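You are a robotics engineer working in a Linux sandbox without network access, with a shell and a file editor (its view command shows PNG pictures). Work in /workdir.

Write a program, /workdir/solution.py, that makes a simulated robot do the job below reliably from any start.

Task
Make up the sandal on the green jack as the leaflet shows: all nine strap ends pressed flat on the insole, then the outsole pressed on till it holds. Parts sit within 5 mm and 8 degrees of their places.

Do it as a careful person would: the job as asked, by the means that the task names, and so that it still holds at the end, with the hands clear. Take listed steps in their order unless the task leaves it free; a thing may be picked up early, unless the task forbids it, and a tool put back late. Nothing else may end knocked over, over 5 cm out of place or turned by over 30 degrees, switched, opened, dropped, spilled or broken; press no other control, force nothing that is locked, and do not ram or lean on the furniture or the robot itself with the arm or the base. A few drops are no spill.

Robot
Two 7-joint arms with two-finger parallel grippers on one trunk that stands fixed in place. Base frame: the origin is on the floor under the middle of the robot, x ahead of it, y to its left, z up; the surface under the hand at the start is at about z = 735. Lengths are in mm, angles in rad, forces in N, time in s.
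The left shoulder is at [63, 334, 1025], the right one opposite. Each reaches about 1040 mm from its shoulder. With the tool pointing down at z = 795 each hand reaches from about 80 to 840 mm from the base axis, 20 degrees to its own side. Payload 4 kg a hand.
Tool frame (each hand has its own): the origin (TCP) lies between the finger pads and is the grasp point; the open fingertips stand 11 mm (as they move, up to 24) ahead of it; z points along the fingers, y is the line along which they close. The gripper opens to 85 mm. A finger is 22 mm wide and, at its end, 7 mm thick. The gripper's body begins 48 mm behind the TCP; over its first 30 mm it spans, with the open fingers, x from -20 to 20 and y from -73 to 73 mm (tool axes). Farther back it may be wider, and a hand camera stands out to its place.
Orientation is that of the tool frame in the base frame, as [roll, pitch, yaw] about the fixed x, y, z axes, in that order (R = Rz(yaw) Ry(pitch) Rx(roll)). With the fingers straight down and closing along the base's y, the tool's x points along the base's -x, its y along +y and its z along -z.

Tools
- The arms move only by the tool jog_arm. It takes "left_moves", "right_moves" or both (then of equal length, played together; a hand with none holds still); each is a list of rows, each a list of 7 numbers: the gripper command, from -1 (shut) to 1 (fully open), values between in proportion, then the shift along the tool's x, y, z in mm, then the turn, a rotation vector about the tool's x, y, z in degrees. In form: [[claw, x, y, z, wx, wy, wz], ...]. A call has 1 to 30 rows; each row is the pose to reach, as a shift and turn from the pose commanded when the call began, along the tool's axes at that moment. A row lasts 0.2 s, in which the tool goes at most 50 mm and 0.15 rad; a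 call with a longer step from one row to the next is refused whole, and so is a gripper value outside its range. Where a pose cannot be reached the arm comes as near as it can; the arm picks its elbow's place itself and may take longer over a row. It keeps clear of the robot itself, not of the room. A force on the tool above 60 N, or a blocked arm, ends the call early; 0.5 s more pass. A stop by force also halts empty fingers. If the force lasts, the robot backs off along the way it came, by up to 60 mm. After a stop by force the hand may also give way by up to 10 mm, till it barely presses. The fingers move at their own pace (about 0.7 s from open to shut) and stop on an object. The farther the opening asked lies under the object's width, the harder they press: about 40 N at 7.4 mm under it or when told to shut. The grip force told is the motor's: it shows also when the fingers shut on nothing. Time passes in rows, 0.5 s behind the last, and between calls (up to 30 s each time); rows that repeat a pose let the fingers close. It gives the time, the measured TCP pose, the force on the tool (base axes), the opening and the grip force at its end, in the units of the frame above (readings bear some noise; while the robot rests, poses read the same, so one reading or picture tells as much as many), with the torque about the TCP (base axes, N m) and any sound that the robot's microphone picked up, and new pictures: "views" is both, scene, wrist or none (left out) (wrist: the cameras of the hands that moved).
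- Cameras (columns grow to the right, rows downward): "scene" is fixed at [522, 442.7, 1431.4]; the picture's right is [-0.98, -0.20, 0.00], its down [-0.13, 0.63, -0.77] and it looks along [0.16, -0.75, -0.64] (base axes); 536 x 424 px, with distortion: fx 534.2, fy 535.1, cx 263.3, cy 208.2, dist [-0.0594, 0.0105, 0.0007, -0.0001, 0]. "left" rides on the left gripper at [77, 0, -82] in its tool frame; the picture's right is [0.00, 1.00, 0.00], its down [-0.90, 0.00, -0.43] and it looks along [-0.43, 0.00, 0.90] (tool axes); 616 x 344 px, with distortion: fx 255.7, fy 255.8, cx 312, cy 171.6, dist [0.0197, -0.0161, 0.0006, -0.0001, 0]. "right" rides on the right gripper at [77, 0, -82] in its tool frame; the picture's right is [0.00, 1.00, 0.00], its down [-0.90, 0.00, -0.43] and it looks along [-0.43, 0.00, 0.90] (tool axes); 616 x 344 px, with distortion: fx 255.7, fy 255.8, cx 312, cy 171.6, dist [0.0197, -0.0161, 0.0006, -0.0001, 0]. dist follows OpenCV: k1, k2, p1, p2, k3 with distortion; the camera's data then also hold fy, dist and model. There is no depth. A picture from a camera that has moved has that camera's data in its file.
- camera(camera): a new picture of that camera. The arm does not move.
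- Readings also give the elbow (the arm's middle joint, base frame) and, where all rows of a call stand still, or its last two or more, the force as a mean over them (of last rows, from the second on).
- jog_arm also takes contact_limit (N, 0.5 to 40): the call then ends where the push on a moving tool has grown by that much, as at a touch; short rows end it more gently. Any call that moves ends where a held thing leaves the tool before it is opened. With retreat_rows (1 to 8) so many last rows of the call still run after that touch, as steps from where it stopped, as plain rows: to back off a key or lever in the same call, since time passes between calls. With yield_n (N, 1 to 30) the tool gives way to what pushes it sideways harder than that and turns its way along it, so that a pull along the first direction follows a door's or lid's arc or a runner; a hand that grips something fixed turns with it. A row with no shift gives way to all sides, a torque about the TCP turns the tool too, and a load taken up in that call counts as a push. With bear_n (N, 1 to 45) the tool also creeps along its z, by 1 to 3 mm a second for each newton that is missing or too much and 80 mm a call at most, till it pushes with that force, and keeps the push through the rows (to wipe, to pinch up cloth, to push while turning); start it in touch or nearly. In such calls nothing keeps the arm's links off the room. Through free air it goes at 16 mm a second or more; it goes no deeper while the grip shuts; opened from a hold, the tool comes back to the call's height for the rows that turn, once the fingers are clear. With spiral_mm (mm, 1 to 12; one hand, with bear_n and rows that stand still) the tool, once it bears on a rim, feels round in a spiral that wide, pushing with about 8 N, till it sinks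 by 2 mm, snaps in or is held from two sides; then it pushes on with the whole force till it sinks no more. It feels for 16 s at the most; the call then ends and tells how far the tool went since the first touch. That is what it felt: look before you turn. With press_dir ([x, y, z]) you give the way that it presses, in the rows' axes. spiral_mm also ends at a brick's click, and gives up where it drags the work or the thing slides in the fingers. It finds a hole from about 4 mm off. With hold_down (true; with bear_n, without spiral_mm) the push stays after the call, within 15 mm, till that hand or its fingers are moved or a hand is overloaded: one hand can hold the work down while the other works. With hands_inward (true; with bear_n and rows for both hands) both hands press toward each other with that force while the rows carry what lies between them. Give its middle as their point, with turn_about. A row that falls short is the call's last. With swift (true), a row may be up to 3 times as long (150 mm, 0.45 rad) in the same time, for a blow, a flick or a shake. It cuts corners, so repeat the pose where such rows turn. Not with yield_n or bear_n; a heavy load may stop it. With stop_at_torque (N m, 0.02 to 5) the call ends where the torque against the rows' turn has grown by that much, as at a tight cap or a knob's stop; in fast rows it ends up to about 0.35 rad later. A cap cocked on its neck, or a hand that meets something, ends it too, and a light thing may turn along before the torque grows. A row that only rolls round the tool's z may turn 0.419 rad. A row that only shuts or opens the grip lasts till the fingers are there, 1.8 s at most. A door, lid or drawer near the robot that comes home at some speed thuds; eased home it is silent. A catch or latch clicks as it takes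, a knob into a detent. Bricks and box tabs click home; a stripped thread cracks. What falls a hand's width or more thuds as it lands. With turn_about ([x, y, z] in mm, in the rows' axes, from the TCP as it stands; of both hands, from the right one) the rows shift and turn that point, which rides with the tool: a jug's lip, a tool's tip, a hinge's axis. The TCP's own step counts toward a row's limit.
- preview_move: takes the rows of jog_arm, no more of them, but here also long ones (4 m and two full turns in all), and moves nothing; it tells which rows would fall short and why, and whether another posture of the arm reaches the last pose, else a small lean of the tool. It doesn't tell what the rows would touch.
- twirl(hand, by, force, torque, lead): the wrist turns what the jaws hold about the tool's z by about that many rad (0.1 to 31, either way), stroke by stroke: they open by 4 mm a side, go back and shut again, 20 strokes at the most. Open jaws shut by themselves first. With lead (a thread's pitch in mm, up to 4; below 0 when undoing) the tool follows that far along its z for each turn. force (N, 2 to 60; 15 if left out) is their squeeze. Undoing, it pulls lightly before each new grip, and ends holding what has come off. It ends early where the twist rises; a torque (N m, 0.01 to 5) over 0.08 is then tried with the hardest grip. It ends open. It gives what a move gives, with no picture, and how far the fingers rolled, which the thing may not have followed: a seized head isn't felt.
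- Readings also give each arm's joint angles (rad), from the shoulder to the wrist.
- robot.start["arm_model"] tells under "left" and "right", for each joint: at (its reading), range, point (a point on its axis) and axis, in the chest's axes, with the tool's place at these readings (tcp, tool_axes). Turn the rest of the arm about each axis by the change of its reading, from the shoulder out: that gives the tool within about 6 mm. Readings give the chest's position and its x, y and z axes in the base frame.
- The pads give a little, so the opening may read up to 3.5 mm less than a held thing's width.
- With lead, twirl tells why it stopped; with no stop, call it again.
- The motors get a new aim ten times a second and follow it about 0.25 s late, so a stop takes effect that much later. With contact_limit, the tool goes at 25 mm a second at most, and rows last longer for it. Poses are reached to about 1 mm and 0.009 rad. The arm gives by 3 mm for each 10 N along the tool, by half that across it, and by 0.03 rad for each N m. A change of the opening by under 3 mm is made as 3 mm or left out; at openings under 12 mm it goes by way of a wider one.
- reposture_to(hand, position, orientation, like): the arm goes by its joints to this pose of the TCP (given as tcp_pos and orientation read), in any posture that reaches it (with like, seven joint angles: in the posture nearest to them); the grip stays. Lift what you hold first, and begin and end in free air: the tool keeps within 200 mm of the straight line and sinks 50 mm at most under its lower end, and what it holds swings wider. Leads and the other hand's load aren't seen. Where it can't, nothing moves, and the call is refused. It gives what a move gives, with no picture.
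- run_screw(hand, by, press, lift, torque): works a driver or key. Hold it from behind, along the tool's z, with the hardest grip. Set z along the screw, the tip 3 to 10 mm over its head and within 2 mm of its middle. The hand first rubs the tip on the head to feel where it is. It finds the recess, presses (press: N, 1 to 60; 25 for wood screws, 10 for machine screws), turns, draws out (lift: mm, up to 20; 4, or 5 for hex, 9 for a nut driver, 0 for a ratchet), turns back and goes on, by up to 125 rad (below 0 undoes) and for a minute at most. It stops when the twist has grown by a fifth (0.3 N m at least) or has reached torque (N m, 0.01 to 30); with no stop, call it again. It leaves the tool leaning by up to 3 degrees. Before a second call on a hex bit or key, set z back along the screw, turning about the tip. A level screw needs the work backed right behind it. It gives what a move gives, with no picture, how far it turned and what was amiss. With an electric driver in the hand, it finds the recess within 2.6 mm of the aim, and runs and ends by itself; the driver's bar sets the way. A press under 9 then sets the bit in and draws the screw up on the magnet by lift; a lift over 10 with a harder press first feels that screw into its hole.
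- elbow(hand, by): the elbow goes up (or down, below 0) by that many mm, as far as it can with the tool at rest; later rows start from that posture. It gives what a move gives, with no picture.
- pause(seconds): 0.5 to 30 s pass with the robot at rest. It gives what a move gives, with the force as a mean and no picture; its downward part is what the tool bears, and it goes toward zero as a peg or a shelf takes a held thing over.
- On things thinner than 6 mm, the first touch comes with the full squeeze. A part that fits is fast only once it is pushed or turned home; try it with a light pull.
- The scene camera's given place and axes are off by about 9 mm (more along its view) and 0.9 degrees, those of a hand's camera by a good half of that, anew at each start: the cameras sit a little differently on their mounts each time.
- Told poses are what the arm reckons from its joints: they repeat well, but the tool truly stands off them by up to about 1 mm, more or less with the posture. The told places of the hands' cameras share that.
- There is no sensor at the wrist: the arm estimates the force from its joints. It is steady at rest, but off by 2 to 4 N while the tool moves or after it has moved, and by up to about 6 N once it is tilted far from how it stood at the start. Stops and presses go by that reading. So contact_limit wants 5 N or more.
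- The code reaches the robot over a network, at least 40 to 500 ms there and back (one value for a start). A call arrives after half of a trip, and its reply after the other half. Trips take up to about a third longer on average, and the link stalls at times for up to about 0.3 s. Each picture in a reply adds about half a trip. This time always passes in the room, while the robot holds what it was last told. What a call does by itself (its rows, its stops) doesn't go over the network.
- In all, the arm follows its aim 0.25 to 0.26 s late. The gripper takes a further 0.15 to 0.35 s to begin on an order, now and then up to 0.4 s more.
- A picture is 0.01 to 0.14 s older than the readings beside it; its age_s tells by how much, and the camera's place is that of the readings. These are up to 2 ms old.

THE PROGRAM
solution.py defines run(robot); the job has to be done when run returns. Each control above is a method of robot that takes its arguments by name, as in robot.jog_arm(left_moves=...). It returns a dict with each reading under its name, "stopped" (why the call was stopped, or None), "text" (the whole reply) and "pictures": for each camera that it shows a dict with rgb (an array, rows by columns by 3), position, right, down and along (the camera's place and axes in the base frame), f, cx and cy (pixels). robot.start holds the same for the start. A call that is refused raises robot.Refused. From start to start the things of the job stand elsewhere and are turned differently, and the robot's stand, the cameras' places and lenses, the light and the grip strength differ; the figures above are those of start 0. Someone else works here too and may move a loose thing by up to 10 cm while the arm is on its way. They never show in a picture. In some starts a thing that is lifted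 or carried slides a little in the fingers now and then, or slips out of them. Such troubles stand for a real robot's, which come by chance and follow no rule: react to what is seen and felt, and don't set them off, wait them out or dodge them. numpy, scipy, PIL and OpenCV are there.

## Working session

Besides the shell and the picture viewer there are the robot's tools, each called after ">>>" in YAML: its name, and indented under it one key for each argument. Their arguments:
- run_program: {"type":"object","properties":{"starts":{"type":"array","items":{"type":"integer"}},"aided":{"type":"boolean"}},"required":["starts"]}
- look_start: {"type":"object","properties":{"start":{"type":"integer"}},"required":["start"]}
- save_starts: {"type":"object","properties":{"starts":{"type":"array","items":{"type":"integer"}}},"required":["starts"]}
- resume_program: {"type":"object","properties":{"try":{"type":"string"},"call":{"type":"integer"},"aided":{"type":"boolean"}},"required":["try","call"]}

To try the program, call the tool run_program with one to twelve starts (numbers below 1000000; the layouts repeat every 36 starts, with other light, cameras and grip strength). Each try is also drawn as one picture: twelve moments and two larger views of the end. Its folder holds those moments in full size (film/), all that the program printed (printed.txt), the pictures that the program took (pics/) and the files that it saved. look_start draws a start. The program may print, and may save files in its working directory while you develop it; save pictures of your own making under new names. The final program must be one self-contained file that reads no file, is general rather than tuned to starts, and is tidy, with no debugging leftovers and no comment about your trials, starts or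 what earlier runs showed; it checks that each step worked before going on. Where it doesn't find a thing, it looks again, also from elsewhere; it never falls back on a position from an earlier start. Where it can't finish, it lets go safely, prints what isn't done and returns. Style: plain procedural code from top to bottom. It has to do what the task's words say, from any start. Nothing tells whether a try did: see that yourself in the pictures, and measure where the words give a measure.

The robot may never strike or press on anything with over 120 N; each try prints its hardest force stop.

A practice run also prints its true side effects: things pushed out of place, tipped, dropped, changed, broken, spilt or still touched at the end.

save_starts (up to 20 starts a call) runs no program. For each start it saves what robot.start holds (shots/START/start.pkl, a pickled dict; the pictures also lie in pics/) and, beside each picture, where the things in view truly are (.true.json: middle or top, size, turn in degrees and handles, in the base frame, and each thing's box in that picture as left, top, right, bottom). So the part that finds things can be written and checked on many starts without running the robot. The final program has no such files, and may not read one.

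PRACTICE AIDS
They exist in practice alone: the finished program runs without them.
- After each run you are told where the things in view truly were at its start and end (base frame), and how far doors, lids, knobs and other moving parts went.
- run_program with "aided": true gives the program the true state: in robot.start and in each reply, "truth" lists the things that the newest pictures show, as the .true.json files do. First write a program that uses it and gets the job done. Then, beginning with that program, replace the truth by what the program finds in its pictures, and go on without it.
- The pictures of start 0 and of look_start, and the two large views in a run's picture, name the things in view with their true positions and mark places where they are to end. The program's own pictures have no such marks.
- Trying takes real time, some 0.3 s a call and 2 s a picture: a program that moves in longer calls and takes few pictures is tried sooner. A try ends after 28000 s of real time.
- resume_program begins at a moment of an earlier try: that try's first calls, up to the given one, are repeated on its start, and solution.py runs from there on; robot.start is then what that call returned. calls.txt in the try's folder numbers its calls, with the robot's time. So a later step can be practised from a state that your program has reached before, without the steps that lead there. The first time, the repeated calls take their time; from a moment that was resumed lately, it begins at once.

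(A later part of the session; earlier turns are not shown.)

```bash
cd /workdir && cat p/g_place.py p/h_press.py p/i_run.py
```

```text
# ---------------------------------------------------------------------------- placing

# How far a part may be off its seat over the pin: lengthwise, sideways, in height, and in angle.
FITS = {"upper": (2.7, 2.5, 2.5, 4.0), "last": (2.3, 2.3, 2.0, 3.5),
        "insole": (1.6, 1.1, 2.5, 3.0), "outsole": (2.5, 0.6, 3.5, 4.0)}
# How freely one picture may correct the way a part sits in the hand.
IN_HAND = {"upper": FREE, "last": (8, 1, 1, 0.3, 2, 1), "insole": (8, 1, 1, 1, 2, 2), "outsole": (8, 2, 0.5, 0.1, 2, 3)}
DETOUR = 7  # how awkward it counts to set a part down on the way


def seated(name, allowance):
    error = inv(seat_of(name)) @ world["poses"][name]
    off = np.r_[abs(carry(error, PIN) - PIN), norm(turn_of(error))]
    return all(off < np.multiply(FITS[name], allowance))


def follow_upper(views):
    """Measures the upper anew: it has a little play on the last."""
    level = raised(flattened(world["poses"]["upper"]), seat_of("upper")[2, 3])
    world["poses"]["upper"] = refine(world["shapes"]["upper"], level, views, (3, 3, 1, 0.5, 0.5, 2), COARSE[2:],
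                                     things_but("upper"))[1]


def let_go(hand, opening):
    world["held"].pop(hand, None)
    move(hand, gap=opening, hold=4)
    move(hand, drawn_off(tool(hand), 45), step=12)


def holding(hand):
    return gap_of(hand) > 0.5 * JAWS[world["held"][hand][0]][0] and world["reading"][hand + "_grasp_force"] > 2


def grip(name, grasp):
    """Shuts the hand on a part, if it is still seen in its place. Tells whether it is held."""
    hand, shape, pose = grasp["hand"], world["shapes"][name], world["poses"][name]
    park(other(hand))
    if not travel(hand, drawn_off(pose @ grasp["taken"], 45), gap=grasp["opening"]):
        return False
    score, pose = refine(shape, pose, [snap(hand)], (1, 1, 0.5, 0.1, 0.1, 0.3), COARSE, things_but(name))
    if score < 0.7 * SURE[name]:
        return False
    goal = grounded(name, pose) @ grasp["taken"]
    settle(hand, drawn_off(goal, 30))
    for _ in range(2):
        if move(hand, goal, step=5, hold=1, contact_limit=7):
            break
    if apart(tool(hand), goal)[0] < 4:
        if not move(hand, gap=JAWS[name][3], hold=5):
            move(hand, hold=3)
        world["held"][hand] = name, inv(grasp["held"]) @ grasp["taken"] @ inv(tool(hand)) @ pose
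        if holding(hand) and gap_of(hand) < grasp["release"] - 5:
            return True
    let_go(hand, grasp["opening"])
    return False


def slips(shape, pose, view, others):
    """The poses that suit the view best, of those into which a held part may have slid or swung."""
    pads, across, up = carry(view["tool"], (0, 0, 15)), view["tool"][:3, 1], pose[:3, 2]
    sinks = (0, 5, 10) if np.ptp(shape["hull"][:, 2]) > 30 else [0]
    edges = edges_seen(shape, pose, eye_of(view)[:3, 3], others)
    edges, field, found = edges[::1 + len(edges) // 150], edge_field(view["tone"], 2.5), []
    for along, sink, swing, yaw in product(range(-15, 16, 3), sinks, range(-28, 29, 4), range(-21, 22, 3)):
        shift = along * np.cross(across, up) - sink * up
        guess = twist(pads + shift, swing * across + yaw * up) @ frame(-pads) @ pose
        _, pixels, normals = edge_pixels(view, carry(guess, edges))
        if len(pixels):
            score = (sample(field, pixels) * doubled(normals)).sum() / (len(pixels) + 30)
            found.append((score * (1 - norm((along, sink, swing, yaw)) / 150), guess))
    return [guess for _, guess in sorted(found, key=lambda match: -match[0])[:12]]


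def look_at_held(hand):
    """Measures how the part sits between the fingers. Tells whether it was seen there."""
    name, hold = world["held"][hand]
    if not holding(hand):
        return False
    squeezed = name == "outsole" and gap_of(hand) < 56
    shape = outsole_shape(gap_of(hand) / 60) if squeezed else world["shapes"][name]
    shape = dict(shape, spots=np.zeros((0, 3)))  # at a slant, glare hides the colour
    view, others = snap(hand), things_but(name)

    def match(guess):
        return refine(shape, guess, [view], IN_HAND[name], (8, 8, 6, 4, 3, 2, 2, 1.5), others)

    score, pose = best_of([match(tool(hand) @ hold @ frame((x, 0, 0))) for x in ((0, -7, 7) if name in SOLES else [0])])
    guesses = slips(shape, tool(hand) @ hold, view, others) if score < 1.2 * SURE[name] else []
    score, pose = best_of([(score, pose), *[slip for slip in map(match, guesses) if slip[0] > score + 0.15]])
    if score > 0.6 * SURE[name]:
        world["held"][hand] = name, inv(tool(hand)) @ pose
    return score > 0.6 * SURE[name]


def hover(hand, pose):
    """Carries the held part to above the work, over a pose of the tool. Tells whether it is seen in the hand there."""
    return travel(hand, aloft(hand, pose, burden(hand))) and look_at_held(hand)


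def lift(hand, grasp):
    """Lifts the held part off its place. Tells whether it has settled between the pads."""
    name = world["held"][hand][0]
    sound = move(hand, raised(tool(hand), 30), step=8) and gap_of(hand) < grasp["widest"]
    if not sound and apart(grasp["taken"], grasp["held"])[1] > 10:
        world["failed"][name].append(grasp["taken"])
    return sound and (hover(hand, tool(hand)) or holding(hand))


def lay(hand, seat):
    """Sets the held part down on a seat. Tells whether it got there."""
    name = world["held"][hand][0]

    def over(height):
        return raised(seat, height) @ inv(world["held"][hand][1])

    for _ in range(3):
        goal = over(35)
        if not hover(hand, goal):
            return False
        if max(apart(goal, over(35))) < 6:
            break
    for attempt in range(3):
        if tool(hand)[2, 3] > over(65)[2, 3]:
            move(hand, over(65), step=25)
        move(hand, over(35), step=10, hold=1, contact_limit=8)
        if not look_at_held(hand):
            return False
        settle(hand, over(32), contact_limit=8)
        move(hand, over(8), step=5, contact_limit=6 + 2 * attempt)
        if name == "outsole" and look_at_held(hand):  # the foam may shift as it springs back
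            settle(hand, over(8), contact_limit=8)
        if apart(tool(hand), over(8))[0] < 3:
            move(hand, over(-4), step=2, contact_limit=5)
        elif name == "last" and attempt:
            move(hand, hold=10, bear_n=10, spiral_mm=4, press_dir=(-tool(hand)[2, :3]).tolist())
        if tool(hand)[2, 3] < over(4.5)[2, 3]:
            world["poses"][name] = seat
            return True
        move(hand, raised(tool(hand), 30), step=10)
    return False


def put_back(hand):
    """Sets what the hand still holds down where it was taken from. What it has lost is looked for under it."""
    name, hold = world["held"][hand]
    move(hand, hold=4)
    back = world["poses"][name] @ inv(hold)
    if not holding(hand):
        world["poses"][name] = frame((*(tool(hand) - back)[:2, 3], 0)) @ world["poses"][name]
    elif travel(hand, raised(back, 30)):
        move(hand, raised(back, -10), step=3, contact_limit=6)
    let_go(hand, max(JAWS[name][1], gap_of(hand) + 10))


def slide(hand, seat):
    """Slides the held part onto its seat without lifting it."""
    name = world["held"][hand][0]
    look_at_held(hand)
    pose = tool(hand) @ world["held"][hand][1]
    goal = pose @ flattened(inv(pose) @ seat) @ inv(world["held"][hand][1])
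    move(hand, goal, step=1.5, hold=2, contact_limit=12)
    settle(hand, goal, contact_limit=8)
    world["poses"][name] = tool(hand) @ world["held"][hand][1]


def touch(point):
    """Sets the shut fingertips of a hand down on a point. Returns that hand."""
    hand, stance = presser([point + (0, 0, 30)])
    park(other(hand))
    pose = frame(point) @ stance
    travel(hand, raised(pose, 20), gap=0)
    settle(hand, raised(pose, 10))
    move(hand, raised(pose, -8), step=2, contact_limit=5)
    return hand


def drag(name):
    """Draws a sole under the fingertips off what it leans on, or away from what it lies next to."""
    pose = world["poses"][name]
    offsets = pose[:3, 3] - np.vstack([carry(where, shape["hull"]) for shape, where in things_but(name)])
    away = unit((offsets / norm(offsets, axis=1, keepdims=True) ** 6).sum(0))
    way = unit((away + 10 * pose[:3, 2] * np.sign(pose[2, 2])) * (1, 1, 0))
    hand = touch(pose[:3, 3] + 8 * way + (0, 0, 15))
    press = dict(bear_n=7, press_dir=(-tool(hand)[2, :3]).tolist())
    move(hand, hold=10, **press)
    move(hand, frame(35 * way) @ tool(hand), step=2, **press)
    move(hand, raised(tool(hand), 40), step=10)
    world["poses"][name] = frame(35 * way) @ pose
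    world["failed"][name].clear()


def stopover(name, favoured):
    """The plan that sets a part on the bare table, to take it anew there: upright, or else as it lies.
    One that is upside down is first laid where a low hand has room behind its heel. As that hand
    cannot turn it all the way, it then sets it on its toe, to tip over from there."""
    pose = world["poses"][name]
    turns, yaws = [frame(), inv(flattened(pose)) @ pose], range(0, 360, 60)
    spot = bare_place(world["survey"], things_but(name), (132, 360) if upside_down(pose) else (210, 132))
    if upside_down(pose):
        turns[0], yaws = frame(angles=(0, 60, 0)), (-90, -70, 70, 90)
        if norm(pose[:2, 3] - spot[:2, 3]) > 50:
            turns.reverse()
    for turn in turns:
        lie = lying(name, turn, 5)
        plan = easiest([plan_for(name, spot @ frame(angles=(0, 0, yaw)) @ lie, favoured) for yaw in yaws])
        if plan["hand"]:
            break
    return dict(plan, cost=plan["cost"] + DETOUR)


def carry_out(name, plan):
    hand, error = plan["hand"], inv(plan["seat"]) @ world["poses"][name]
    if not grip(name, plan):
        world["failed"][name].append(plan["taken"])
    elif name == "insole" and norm(error[:3, 3]) < 15 and abs(error[2, 3]) < 3 and norm(turn_of(error)[:2]) < 3.5:
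        slide(hand, plan["seat"])
        let_go(hand, plan["release"])
    elif lift(hand, plan) and lay(hand, plan["seat"]):
        world["failed"][name].clear()
        let_go(hand, plan["release"])
    else:
        put_back(hand)


def bring(name, plan, hand):
    """Carries a plan out, if it is for the hand that has just seen the part. A sole that cannot be
    gripped where it lies is dragged aside instead. Returns the hand that is to look next."""
    barred = len(world["failed"][name]) > 2 and world["poses"][name][2, 3] < TABLE + 90
    if name in SOLES and (barred or not plan["hand"]):
        drag(name)
    elif not plan["hand"]:
        raise RuntimeError(f"the {name} lies where no hand can take it")
    elif plan["hand"] == hand:
        carry_out(name, plan)
    return plan["hand"] or hand


def take_off(name, hand):
    """Lays a part that is on the jack aside."""
    for _ in range(6):
        hand = locate(name, hand)[0]["hand"]
        if apart(world["poses"][name], seat_of(name))[0] > 90:
            return
        hand = bring(name, stopover(name, hand), hand)
    raise RuntimeError(f"the {name} could not be taken off the jack again")


def place(name, hand):
    """Brings a part to its seat, and again till it is seen to sit there. Returns the hand that did it."""
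    for attempt in range(12):
        views = locate(name, hand)
        hand = views[0]["hand"]
        if name == "insole" and seated(name, 5):
            follow_upper(views)
        if seated(name, 1 + min(attempt, 8) / 10):
            if name == "last":
                world["poses"]["upper"] = measure("upper", world["poses"]["upper"], views)[1]
            return hand
        if name == "last" and attempt and locate("upper", hand) and not seated("upper", 2):
            take_off(name, hand)
            place("upper", hand)
            continue
        plan = plan_for(name, seat_of(name), hand)
        if plan["cost"] > DETOUR:
            plan = easiest([plan, stopover(name, hand)])
        hand = bring(name, plan, hand)
    raise RuntimeError(f"the {name} does not sit on its seat")


def free_sole(name):
    """Lays a sole within easy reach first, where the work on the jack would bar the way to it."""
    hand = None
    for _ in range(8):
        now = world["poses"]
        world["poses"] = dict(now, upper=seat_of("upper"), last=seat_of("last"))
        later = plan_for(name, raised(now["jack"] @ SEATS[name], 20 * (name == "outsole")))
        world["poses"] = now
        plan = later if later["cost"] < DETOUR else easiest([later, stopover(name, hand)])
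        if plan is later:
            return
        hand = locate(name, bring(name, plan, hand))[0]["hand"]


# ---------------------------------------------------------------------------- pressing

def fold(hand, stance, strap, height):
    """Sweeps a strap's end inward with the fingertips and presses it down to a height over its fold."""
    upper, (hinge, out, across) = world["poses"]["upper"], strap_axes(strap)
    out, across = upper[:3, :3] @ out, upper[:3, :3] @ across
    height -= np.interp(hinge[0], (20, 60), (0, 2))  # the last gives a little toward the toe
    hinge = carry(upper, hinge) - 3 * across * (across @ stance[:3, 0])
    tips = carry(stance, hand_hull(0))
    start = (tips[tips[:, 2] < 15] @ -out).max() + 14

    def at(outward, up):
        return frame(hinge + outward * out + (0, 0, up)) @ stance

    return (move(hand, at(start, 24), step=25) and move(hand, at(start, 6), step=8, hold=1)
            and move(hand, at(-8.5, 6), step=5) and move(hand, at(-8.5, height), step=2, hold=3)
            and move(hand, at(-8.5, 24), step=10))


def lies_flat(strap, views):
    """Whether a strap's end covers the insole's yellow rim, and shows its edges there."""
    upper = world["poses"]["upper"]
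    spots = carry(upper, strap_axes(strap)[0] + np.outer((0.65, 0.75), strap_end(strap, True)))
    yellow = np.hstack([colours_at(view, "yellow", spots) for view in views])
    flat, standing = [sum(edge_hits(view, carry(upper, end_edges(strap, way))).sum() for view in views)
                      for way in (True, False)]
    return len(yellow) > 0 and yellow.mean() < 0.4 and flat > 0.7 * standing


def fold_ends():
    """Folds eight ends and then the ninth. Those that spring back are pressed again, deeper."""
    hand, stance = presser([carry(world["poses"]["upper"], strap_axes(strap)[0]) + (20, 0, 24) for strap in STRAPS])
    see_with(hand)
    heights, folded = {strap: [0.5, -1.5, -4, -7] for strap in STRAPS}, []
    while True:
        views = close_views(hand, raised(world["poses"]["upper"], FOLD_Z), 190)
        world["shapes"]["upper"] = upper_shape(folded)
        follow_upper(views)
        folded = [strap for strap in STRAPS if lies_flat(strap, views)]
        if folded == STRAPS:
            world["shapes"]["upper"] = upper_shape(folded)
            return hand
        travel(hand, frame(carry(world["poses"]["upper"], (0, 0, FOLD_Z + 35))) @ stance, gap=0)
        for strap in [strap for strap in STRAPS[:8] if strap not in folded] or STRAPS[8:]:
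            if not (heights[strap] and fold(hand, stance, strap, heights[strap].pop(0))):
                raise RuntimeError(f"strap end {STRAPS.index(strap) + 1} does not stay flat")
            folded.append(strap)


def press_outsole():
    """Bears on the outsole's cross. The arm gives way outward, so the push aims a little inward."""
    cross = carry(world["poses"]["outsole"], (-12, 0, 7))
    hand = touch(cross)
    push = unit(0.3 * unit((shoulder(hand) - cross) * (1, 1, 0)) - (0, 0, 1))
    move(hand, hold=29, bear_n=45, press_dir=(push @ tool(hand)[:3, :3]).tolist())
    move(hand, frame(-55 * push) @ tool(hand), step=10)


def upper_rose(before, after):
    """Whether the upper has moved up between two views from one place."""
    pose = world["poses"]["upper"]
    edges = edges_seen(world["shapes"]["upper"], pose, eye_of(before)[:3, 3], things_but("upper"))[:, :3]
    points = np.vstack([carry(raised(pose, z), edges[edges[:, 2] < VAMP_TOP]) for z in range(-3, 4)])
    old, new = [view["tone"] - cv2.GaussianBlur(view["tone"], (0, 0), 3) for view in (before, after)]
    old = sample(old, project(before, points)[0])
    stayed, rose = [abs(sample(new, project(after, points + (0, 0, rise))[0]) - old).sum() for rise in (0, 5)]
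    return stayed > 0.55 * rose


def outsole_holds(hand):
    """Lifts the outsole a little, while the other hand's camera sees whether the upper comes along."""
    for _ in range(3):
        locate("outsole", hand)
        plan = plan_for("outsole", world["poses"]["outsole"], hand)
        hand = plan["hand"] or other(hand)
        if plan["hand"] and grip("outsole", plan):
            break
    else:
        raise RuntimeError("the outsole could not be gripped to try whether it holds")
    rest, watcher = tool(hand), other(hand)
    before = look(watcher, world["poses"]["upper"][:3, 3], 300, (55 if watcher == "right" else -55, 0, 0))
    move(hand, raised(rest, 7), step=2, hold=3)
    holds = upper_rose(before, snap(watcher))
    move(hand, raised(rest, -1), step=2, hold=1, contact_limit=8)
    let_go(hand, plan["release"])
    park(watcher)
    return holds


def bond():
    """Lays the outsole on and presses it. Tells whether it holds; if not, it is taken off again."""
    hand = hand_for("outsole")
    follow_upper(locate("insole", hand))
    hand = place("outsole", hand)
    distance, angle = apart(flattened(world["poses"]["outsole"]), flattened(seat_of("last")))
    if distance < 4.2 and angle < 6:  # as it takes, the outsole draws the insole along
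        press_outsole()
        if outsole_holds(hand):
            return True
    take_off("outsole", hand)
    return False


# ----------------------------------------------------------------------------- the job

def begin(robot):
    start = robot.start
    world.update(robot=robot, reading=start, arm=start["arm_model"], chest=np.array(start["chest position"]),
                 grip=dict.fromkeys(HANDS, 1.0), held={}, poses={}, mount_error={}, gains={},
                 grasps={name: list(grasps(name)) for name in ORDER}, failed={name: [] for name in ORDER})
    world["mount"] = {hand: inv(tool(hand)) @ camera_pose(start["pictures"][hand]) for hand in HANDS}
    world["shapes"] = dict(jack=jack_shape(), upper=upper_shape(), last=last_shape(), insole=insole_shape(),
                           outsole=outsole_shape())


def clear_off():
    for hand in list(world["held"]):
        put_back(hand)
    for hand in HANDS:
        park(hand)


def run(robot):
    begin(robot)
    to_do = ["upper on the jack", "last on the pin", "insole on the last", "strap ends flat", "outsole pressed on"]
    try:
        find_jack()
        for name in SOLES:
            free_sole(name)
        for name in ("upper", "last", "insole"):
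            place(name, hand_for(name))
            to_do.pop(0)
        for _ in range(6):
            hand = fold_ends()
            to_do = to_do[-1:]
            place("insole", hand)
            if bond():
                print("The sandal is made up.")
                break
        else:
            raise RuntimeError("the outsole does not hold")
    except (RuntimeError, robot.Refused) as trouble:
        print(f"Stopped: {trouble}. Not done: {', '.join(to_do)}.")
    try:
        clear_off()
    except (RuntimeError, robot.Refused) as trouble:
        print(f"The hands could not be taken away: {trouble}.")
```

```bash
cd /workdir && cat p/c_see.py
```

```text
# ------------------------------------------------------------------------------ seeing

def camera_pose(picture):
    pose = frame(picture["position"])
    axes = np.c_[picture["right"], picture["down"], picture["along"]]
    pose[:3, :3] = Rotation.from_matrix(axes).as_matrix()
    return pose


def make_view(hand, picture, gap):
    lens = np.array([[picture["f"], 0, picture["cx"]], [0, picture.get("fy", picture["f"]), picture["cy"]], [0, 0, 1]])
    size = picture["rgb"].shape[1::-1]
    maps = cv2.initUndistortRectifyMap(lens, np.array(picture.get("dist", np.zeros(5))), None, lens, size, cv2.CV_32FC1)
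    tone = cv2.GaussianBlur(12 * np.sqrt(picture["rgb"].astype(np.float32) + 4), (0, 0), 0.6)
    tone = cv2.remap(tone, *maps, cv2.INTER_CUBIC, borderMode=cv2.BORDER_REPLICATE)
    told = camera_pose(picture)
    return dict(hand=hand, lens=lens, tone=tone, told=told, tool=told @ inv(world["mount"][hand]), gap=gap)


def eye_of(view):
    return view["told"] @ world["mount_error"][view["hand"]]


def project(view, points):
    """Pixels of points in the base frame, and the points in the camera's frame."""
    local = carry(inv(eye_of(view)), points)
    depth = np.maximum(local[..., 2:], 1.0)
    return local[..., :2] / depth * view["lens"][[0, 1], [0, 1]] + view["lens"][:2, 2], local


def fingertip(gap):
    """How far the fingertips stand ahead of the TCP at an opening."""
    return np.interp(gap, [0, 14, 27, 42, 60, 72, 85], [24.0, 23.9, 23.2, 21.6, 18.6, 15.6, 11.4])


def finger_boxes(gap):
    """Each finger's pad, its back and its link, as boxes in the tool frame."""
    y, z = gap / 2, fingertip(gap)
    boxes = [(-11, 11, y, y + 7.5, z - 38, z), (-8, 8, y + 2, y + 12, z - 45, z - 4),
             (-14, 14, y + 1, y + 32, z - 70, z - 39)]
    return boxes + [(x0, x1, -y1, -y0, z0, z1) for x0, x1, y0, y1, z0, z1 in boxes]


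def open_pixels(view):
    """The pixels that no finger covers."""
    key = world["mount_error"][view["hand"]].tobytes()
    if view.get("key") != key:
        free = np.zeros(view["tone"].shape[:2], np.uint8)
        free[3:-3, 3:-3] = 1
        for box in finger_boxes(view["gap"]):
            corners = np.stack(np.meshgrid(box[:2], box[2:4], box[4:]), -1).reshape(-1, 3)
            hull = cv2.convexHull(project(view, carry(view["tool"], corners))[0].astype(np.int32))
            cv2.fillConvexPoly(free, hull, 0)
        view.update(key=key, free=cv2.erode(free, np.ones((7, 7), np.uint8)))
    return view["free"]


def sample(image, pixels, method=cv2.INTER_LINEAR):
    pixels = np.asarray(pixels, np.float32)
    if pixels.ndim == 2:
        return sample(image, pixels[None], method)[0] if len(pixels) else image[0, :0]
    return cv2.remap(image, pixels, None, method, borderMode=cv2.BORDER_CONSTANT)


def in_sight(points, eye, things):
    """Which points the eye sees past the things, given as (shape, pose)."""
    seen, toward = np.ones(len(points), bool), unit(eye - points)
    steps = np.r_[np.arange(2.6, 90, 1.1), np.arange(90, 150, 2.0)].astype(np.float32)[:, None]
    for shape, pose in things:
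        rays = carry(inv(pose), np.c_[points, toward][seen]).astype(np.float32)
        starts = rays[:, None, :3] + (0.5 - shape["corner"]).astype(np.float32)
        cells = (starts + rays[:, None, 3:] * steps).astype(np.int32)
        index = np.ravel_multi_index(tuple(np.moveaxis(cells, -1, 0)), shape["grid"].shape, mode="clip")
        seen[seen] = ~shape["grid"].ravel()[index].any(1)
    return seen


def side_seen(shape, pose, eye):
    return dict(shape, **shape["underside"]) if carry(inv(pose), eye)[2] < 0 else shape


def edges_seen(shape, pose, eye, others=()):
    """The shape's edges and outline as an eye sees them, in the shape's own frame."""
    shape = side_seen(shape, pose, eye)
    skin, local = shape["skin"], carry(inv(pose), eye)
    facing = (skin[..., 3:] * (local - skin[..., :3])).sum(2)
    turning = facing[:, 0] * facing[:, 1] < 0
    share = abs(facing[turning, ::-1]) / abs(facing[turning]).sum(1, keepdims=True)
    rim = (skin[turning] * share[..., None]).sum(1)
    edges = np.vstack([shape["edges"], np.c_[rim[:, :3], unit(np.cross(rim[:, 3:], local - rim[:, :3]))]])
    return edges[in_sight(carry(pose, edges[:, :3]), eye, [(shape, pose), *others])]


def edge_field(tone, blur):
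    """Edge strength and direction; the angle is doubled, so both senses count alike."""
    dx, dy = [cv2.Sobel(tone, cv2.CV_32F, *order, scale=1 / 8) for order in ((1, 0), (0, 1))]
    field = np.dstack([(dx * dx - dy * dy).sum(2), 2 * (dx * dy).sum(2)])
    field /= (dx * dx + dy * dy).sum(2)[..., None] + 12
    return cv2.GaussianBlur(field, (0, 0), blur)


def edge_pixels(view, edges, masked=True):
    """Which edges show in the view, with their pixels and normals there."""
    pixels, local = project(view, edges[:, :3])
    along = project(view, edges[:, :3] + edges[:, 3:])[0] - pixels
    shown = (local[:, 2] > 30) & (norm(along, axis=1) * local[:, 2] > 0.25 * view["lens"][0, 0])
    free = open_pixels(view) if masked else np.ones(view["tone"].shape[:2], np.uint8)
    shown &= sample(free, pixels, cv2.INTER_NEAREST) > 0
    return shown, pixels[shown], unit(along[shown, ::-1] * (1, -1))


def doubled(normals):
    return np.c_[normals[:, 0] ** 2 - normals[:, 1] ** 2, 2 * normals[:, 0] * normals[:, 1]]


def best_shift(view, pixels, normals, reach):
    """The shift of at most reach pixels that lays the edges best on the picture's."""
    steps = np.arange(-reach, reach + 0.1, 1.5)
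    shifts = np.stack(np.meshgrid(steps, steps), -1).reshape(-1, 2)
    if "field" not in view:
        view["field"] = edge_field(view["tone"], 1.3)
    score = (sample(view["field"], pixels + shifts[:, None]) * doubled(normals)).sum((1, 2))
    return shifts[(score * (1 - 0.1 * norm(shifts, axis=1) / reach)).argmax()]


def nearest_edges(view, pixels, normals, reach):
    """For each pixel the offset along its normal to an edge of the picture, and a weight."""
    steps = np.arange(-reach - 1, reach + 1.01, 0.5)
    lines = pixels[:, None] + normals[:, None] * steps[:, None]
    sideways = normals[:, None, ::-1] * (1, -1)
    profile = sum(sample(view["tone"], lines + k * sideways, cv2.INTER_CUBIC) for k in (-1.2, 0, 1.2)) / 3
    slope = norm(profile[:, 2:] - profile[:, :-2], axis=2)
    before, here, after, steps = slope[:, :-2], slope[:, 1:-1], slope[:, 2:], steps[2:-2]
    score = np.where((here >= before) & (here > after), np.minimum(here, 25), 0) * np.exp(-(steps / reach) ** 2)
    best = np.arange(len(pixels)), score.argmax(1)
    bend = np.minimum(before[best] - 2 * here[best] + after[best], -1e-6)
    weight = np.clip((here[best] - 1.5) / 8, 0, 1) * (score[best] > 0)
    return np.where(weight > 0, steps[best[1]] + 0.25 * (before[best] - after[best]) / bend, 0), weight


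def edge_equations(view, edges, reach, shift=0, masked=True):
    """Offsets (pixels) from edges in the base frame to the picture's, their weights, and
    how each offset answers to a move of its point, in the base frame."""
    shown, pixels, normals = edge_pixels(view, edges, masked)
    if len(pixels) < 8:
        return np.zeros(len(edges), bool), np.zeros(0), np.zeros(0), np.zeros((0, 3))
    start = best_shift(view, pixels, normals, shift) if shift else np.zeros(2)
    offset, weight = nearest_edges(view, pixels + start, normals, reach)
    weight /= 1 + (offset / max(0.5, reach / 3)) ** 2
    local = project(view, edges[shown, :3])[1]
    pull = normals * view["lens"][[0, 1], [0, 1]] / local[:, 2:]
    pull = np.c_[pull, -(pull * local[:, :2]).sum(1) / local[:, 2]]
    return shown, offset + normals @ start, weight, pull @ eye_of(view)[:3, :3].T


def twist_rows(points, pull, pose):
    """How the offsets answer to a small shift and turn of the points, along the axes of pose."""
    return np.c_[pull @ pose[:3, :3], np.radians(np.cross(points - pose[:3, 3], pull)) @ pose[:3, :3]]


def white_balance(views):
    """The gains that take a camera's colour cast out, judged by the hand's grey finger pads."""
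    pads = list(product(range(-5, 9, 2), (-42.6, 42.6), range(-20, 1, 2)))
    tones = np.vstack([sample(view["tone"], project(view, carry(view["tool"], pads))[0]) for view in views])
    cast = np.log(np.median(tones, 0) / PAD_TINT)
    cast -= cast.mean()
    cast -= np.clip(cast, -0.02, 0.02)
    return np.exp(cast.max() - cast)


def colour_share(view, colour, pixels):
    """How well pixels suit a colour, from 0 to 1, whatever the light's strength."""
    tone = np.clip(sample(view["tone"], pixels) * world["gains"][view["hand"]], 20, 193)
    red, green, blue = np.moveaxis(2 * np.log(tone), -1, 0)
    warm, lemon = red - green, green - blue
    fits = {"green": np.minimum(0.02 - warm, lemon + 0.15) / 0.08,
            "yellow": np.minimum(lemon - 0.55, 0.6 - warm) / 0.15,
            "white": np.minimum(0.52 - abs(red - blue), 0.22 - abs(warm)) / 0.12,
            "pale": np.minimum(0.85 - abs(red - blue), warm + 0.08) / 0.15,
            "wood": np.minimum(lemon - 0.15, 0.55 - warm) / 0.1}
    return np.clip(fits[colour], 0, 1)


def colours_at(view, colour, points):
    """How well the points that show in the view suit the colour."""
    pixels = project(view, points)[0]
    return colour_share(view, colour, pixels)[sample(open_pixels(view), pixels, cv2.INTER_NEAREST) > 0]


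def edge_hits(view, edges):
    """How well the picture bears out each of the edges that show in it, from 0 to 1."""
    _, pixels, normals = edge_pixels(view, edges)
    if len(pixels) < 4:
        return np.zeros(0)
    if "sharp" not in view:
        view["sharp"] = edge_field(view["tone"], 0.6)
    offset, weight = nearest_edges(view, pixels, normals, 2)
    aligned = (unit(sample(view["sharp"], pixels)) * doubled(normals)).sum(1)
    return np.minimum(3 * weight, 1) * np.exp(-(offset / 1.2) ** 2) * np.clip(aligned, 0, 1)


def agreement(shape, poses, views, others=()):
    """How well the pictures bear out the shape, each at its own pose, from 0 to 1."""
    hits, colours = [], []
    for pose, view in zip(poses, views):
        eye, spots = eye_of(view)[:3, 3], carry(pose, shape["spots"])
        hits.append(edge_hits(view, carry(pose, edges_seen(shape, pose, eye, others))))
        colours.append(colours_at(view, side_seen(shape, pose, eye)["colour"], spots[in_sight(spots, eye, others)]))
    hits, colours = np.hstack(hits), np.hstack(colours)
    tint = min(1.0, 0.2 + 1.6 * colours.mean()) if len(colours) else 1.0
    return hits.sum() / (len(hits) + 20) * tint


FREE = (20, 20, 20, 20, 20, 20)
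LEVEL = (20, 20, 0.01, 0.005, 0.005, 20)
COARSE = (6, 6, 4, 4, 3, 3, 2, 2, 1.5)
FINE = (3, 3, 2, 2, 1.5, 1.5)


def refine(shape, pose, views, slack, reaches, others=(), shift=0):
    """Moves the pose till the shape's edges lie on the pictures' edges; returns the agreement
    and the pose. slack tells how far it may go along and about its own axes. Each view has
    a little play, as the arm stands slightly off its told pose."""
    stiffness = np.diag(1 / np.square([*slack, *[0.4] * 3 * len(views)]))
    gone = np.zeros(len(stiffness))
    plays = 6 + np.arange(3 * len(views)).reshape(-1, 3)
    for k, reach in enumerate(reaches):
        if k % 3 == 0:
            seen = [edges_seen(shape, pose, eye_of(view)[:3, 3], others) for view in views]
        left, right = stiffness.copy(), -stiffness @ gone
        for view, edges, play in zip(views, seen, plays):
            edges, own = carry(frame(gone[play]) @ pose, edges), np.r_[:6, play]
            shown, offset, weight, pull = edge_equations(view, edges, reach, shift if k == 0 else 0)
            rows = np.c_[twist_rows(edges[shown, :3], pull, pose), pull]
            left[np.ix_(own, own)] += rows.T * weight @ rows
            right[own] += rows.T * weight @ offset
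        step = np.linalg.solve(left, right)
        gone += step
        pose = pose @ twist(step[:3], step[3:6])
    return agreement(shape, [frame(gone[play]) @ pose for play in plays], views, others), pose


def hunt(shape, views, lies, middle, reach, cell):
    """Likely poses of the shape within reach (x, y and upward) of middle, at any yaw, in any
    of the lies (poses without x, y and yaw). The pictures are laid onto a stack of level
    planes, where the edges that all views agree on add up."""
    rim, layer = int(100 / cell), 2 * cell
    half = np.ceil(np.divide(reach, (cell, cell, layer))).astype(int)
    xs, ys = [middle[k] + cell * np.arange(-half[k] - rim, half[k] + rim + 1) for k in (0, 1)]
    ground = np.stack(np.meshgrid(xs, ys), -1)
    templates = []
    for lie in lies:
        edges = carry(lie, edges_seen(shape, lie, lie[:3, 3] + (0, 0, 400)))
        edges = edges[abs(edges[:, 5]) < 0.75]
        templates.append(edges[::1 + len(edges) // 220])
    heights = np.concatenate([edges[:, 2] for edges in templates])
    bins = np.arange(8) * np.pi / 4
    planes = np.zeros((round(np.ptp(heights) / layer) + half[2] + 1, 8, len(ys), len(xs)), np.int8)
    for k in range(len(planes)):
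        points = np.dstack([ground, np.full(ground.shape[:2], heights.min() + k * layer)])
        total, votes = 0, 0.7
        for view in views:
            pixels, local = project(view, points)
            free = cv2.erode(sample(open_pixels(view), pixels, cv2.INTER_NEAREST), np.ones((3, 3), np.uint8))
            weight = free * unit(local)[..., 2].astype(np.float32)
            total = total + edge_field(sample(view["tone"], pixels), 0.5) * weight[..., None]
            votes = votes + weight
        total = total / votes[..., None]
        total = total - cv2.GaussianBlur(total, (0, 0), 2)
        planes[k] = np.moveaxis(total @ [np.cos(bins), np.sin(bins)] * 100, -1, 0)
    windows = np.lib.stride_tricks.sliding_window_view(planes, half[::-1] * (1, 2, 2) + 1, (0, 2, 3))
    found = []
    for lie, template in zip(lies, templates):
        level = np.round((template[:, 2] - heights.min()) / layer).astype(int)
        for yaw in np.arange(0, 360, 2 * cell):
            turn = frame(angles=(0, 0, yaw))
            edges = carry(turn, template)
            direction = np.round(np.arctan2(edges[:, 3], -edges[:, 4]) * 8 / np.pi).astype(int) % 8
            column, row = (np.round(edges[:, :2] / cell).astype(int) + rim).T
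            score = windows[level, direction, row, column].sum(0, dtype=np.int16) / (len(edges) + 20)
            for _ in range(3):
                up, row, column = np.unravel_index(score.argmax(), score.shape)
                found.append((score[up, row, column], (xs[column + rim], ys[row + rim], up * layer), turn @ lie))
                score[:, max(0, row - 8):row + 9, max(0, column - 8):column + 9] = -1
    poses = []
    for _, shift, pose in sorted(found, key=lambda hit: -hit[0])[:1500]:
        pose = frame(shift) @ pose
        if not any(norm(pose[:3, 3] - known[:3, 3]) < 10 and apart(pose, known)[1] < 20 for known in poses):
            poses.append(pose)
        if len(poses) == min(70, 6 + 2 * len(lies)):
            break
    return poses


def finger_edges(view):
    """Edges of the hand's wide open fingers in the base frame."""
    lines = [line(*np.multiply(ends, (1, side, 1)), 1.5) for ends, side in product(FINGER_LINES, (-1, 1))]
    return carry(view["tool"], np.vstack(lines))


def blend(views):
    """Views of one hand laid over each other, so that only its own fingers stay sharp."""
    first = {key: views[0][key] for key in ("hand", "lens", "told", "tool", "gap")}
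    return dict(first, tone=np.mean([view["tone"] for view in views], 0))


def calibrate_roughly(hand, views):
    """Takes the camera's shift on its mount and its colour cast from how the hand's own fingers look."""
    world["mount_error"][hand] = np.eye(4)
    view = blend(views)
    edges = finger_edges(view)
    shown, _, normals = edge_pixels(view, edges, masked=False)
    shifts = np.array(list(product(range(-15, 16), range(-15, 16), range(-32, 33, 2))))
    pixels = project(view, edges[shown, :3] - (shifts @ eye_of(view)[:3, :3].T)[:, None])[0]
    scores = (sample(edge_field(view["tone"], 1.3), pixels) * doubled(normals)).sum((1, 2))
    world["mount_error"][hand] = frame(shifts[scores.argmax()])
    world["gains"][hand] = white_balance(views)


def calibrate(hand, jack, views, blended):
    """Fits the jack's pose and the way the hand's camera sits on its mount, from views of
    the jack and from the fingers in a blend of views."""
    shape, gone = world["shapes"]["jack"], np.zeros(12)
    gone[6:9] = world["mount_error"][hand][:3, 3]
    for reach, shift in [(4, 20), (4, 14), (4, 8), (4, 0), (3, 0), (3, 0), (2, 0), (2, 0), (1.5, 0), (1.5, 0)]:
        stiffness = np.diag(1 / np.square([*LEVEL, 4, 4, 8, *[0.02 if shift > 10 else 0.3] * 3]))
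        left, right = stiffness.copy(), -stiffness @ gone
        sets = [(view, carry(jack, edges_seen(shape, jack, eye_of(view)[:3, 3])), True) for view in views]
        sets += [(blended, finger_edges(blended), False)] * 3
        for view, edges, on_jack in sets:
            shown, offset, weight, pull = edge_equations(view, edges, reach, shift * on_jack, on_jack)
            points = edges[shown, :3]
            rows = np.c_[twist_rows(points, pull, jack) * on_jack, -twist_rows(points, pull, eye_of(view))]
            left += rows.T * weight @ rows
            right += rows.T * weight @ offset
        step = np.linalg.solve(left, right)
        gone += step
        jack = jack @ twist(step[:3], step[3:6])
        world["mount_error"][hand] = twist(gone[6:9], gone[9:])
    return jack
```

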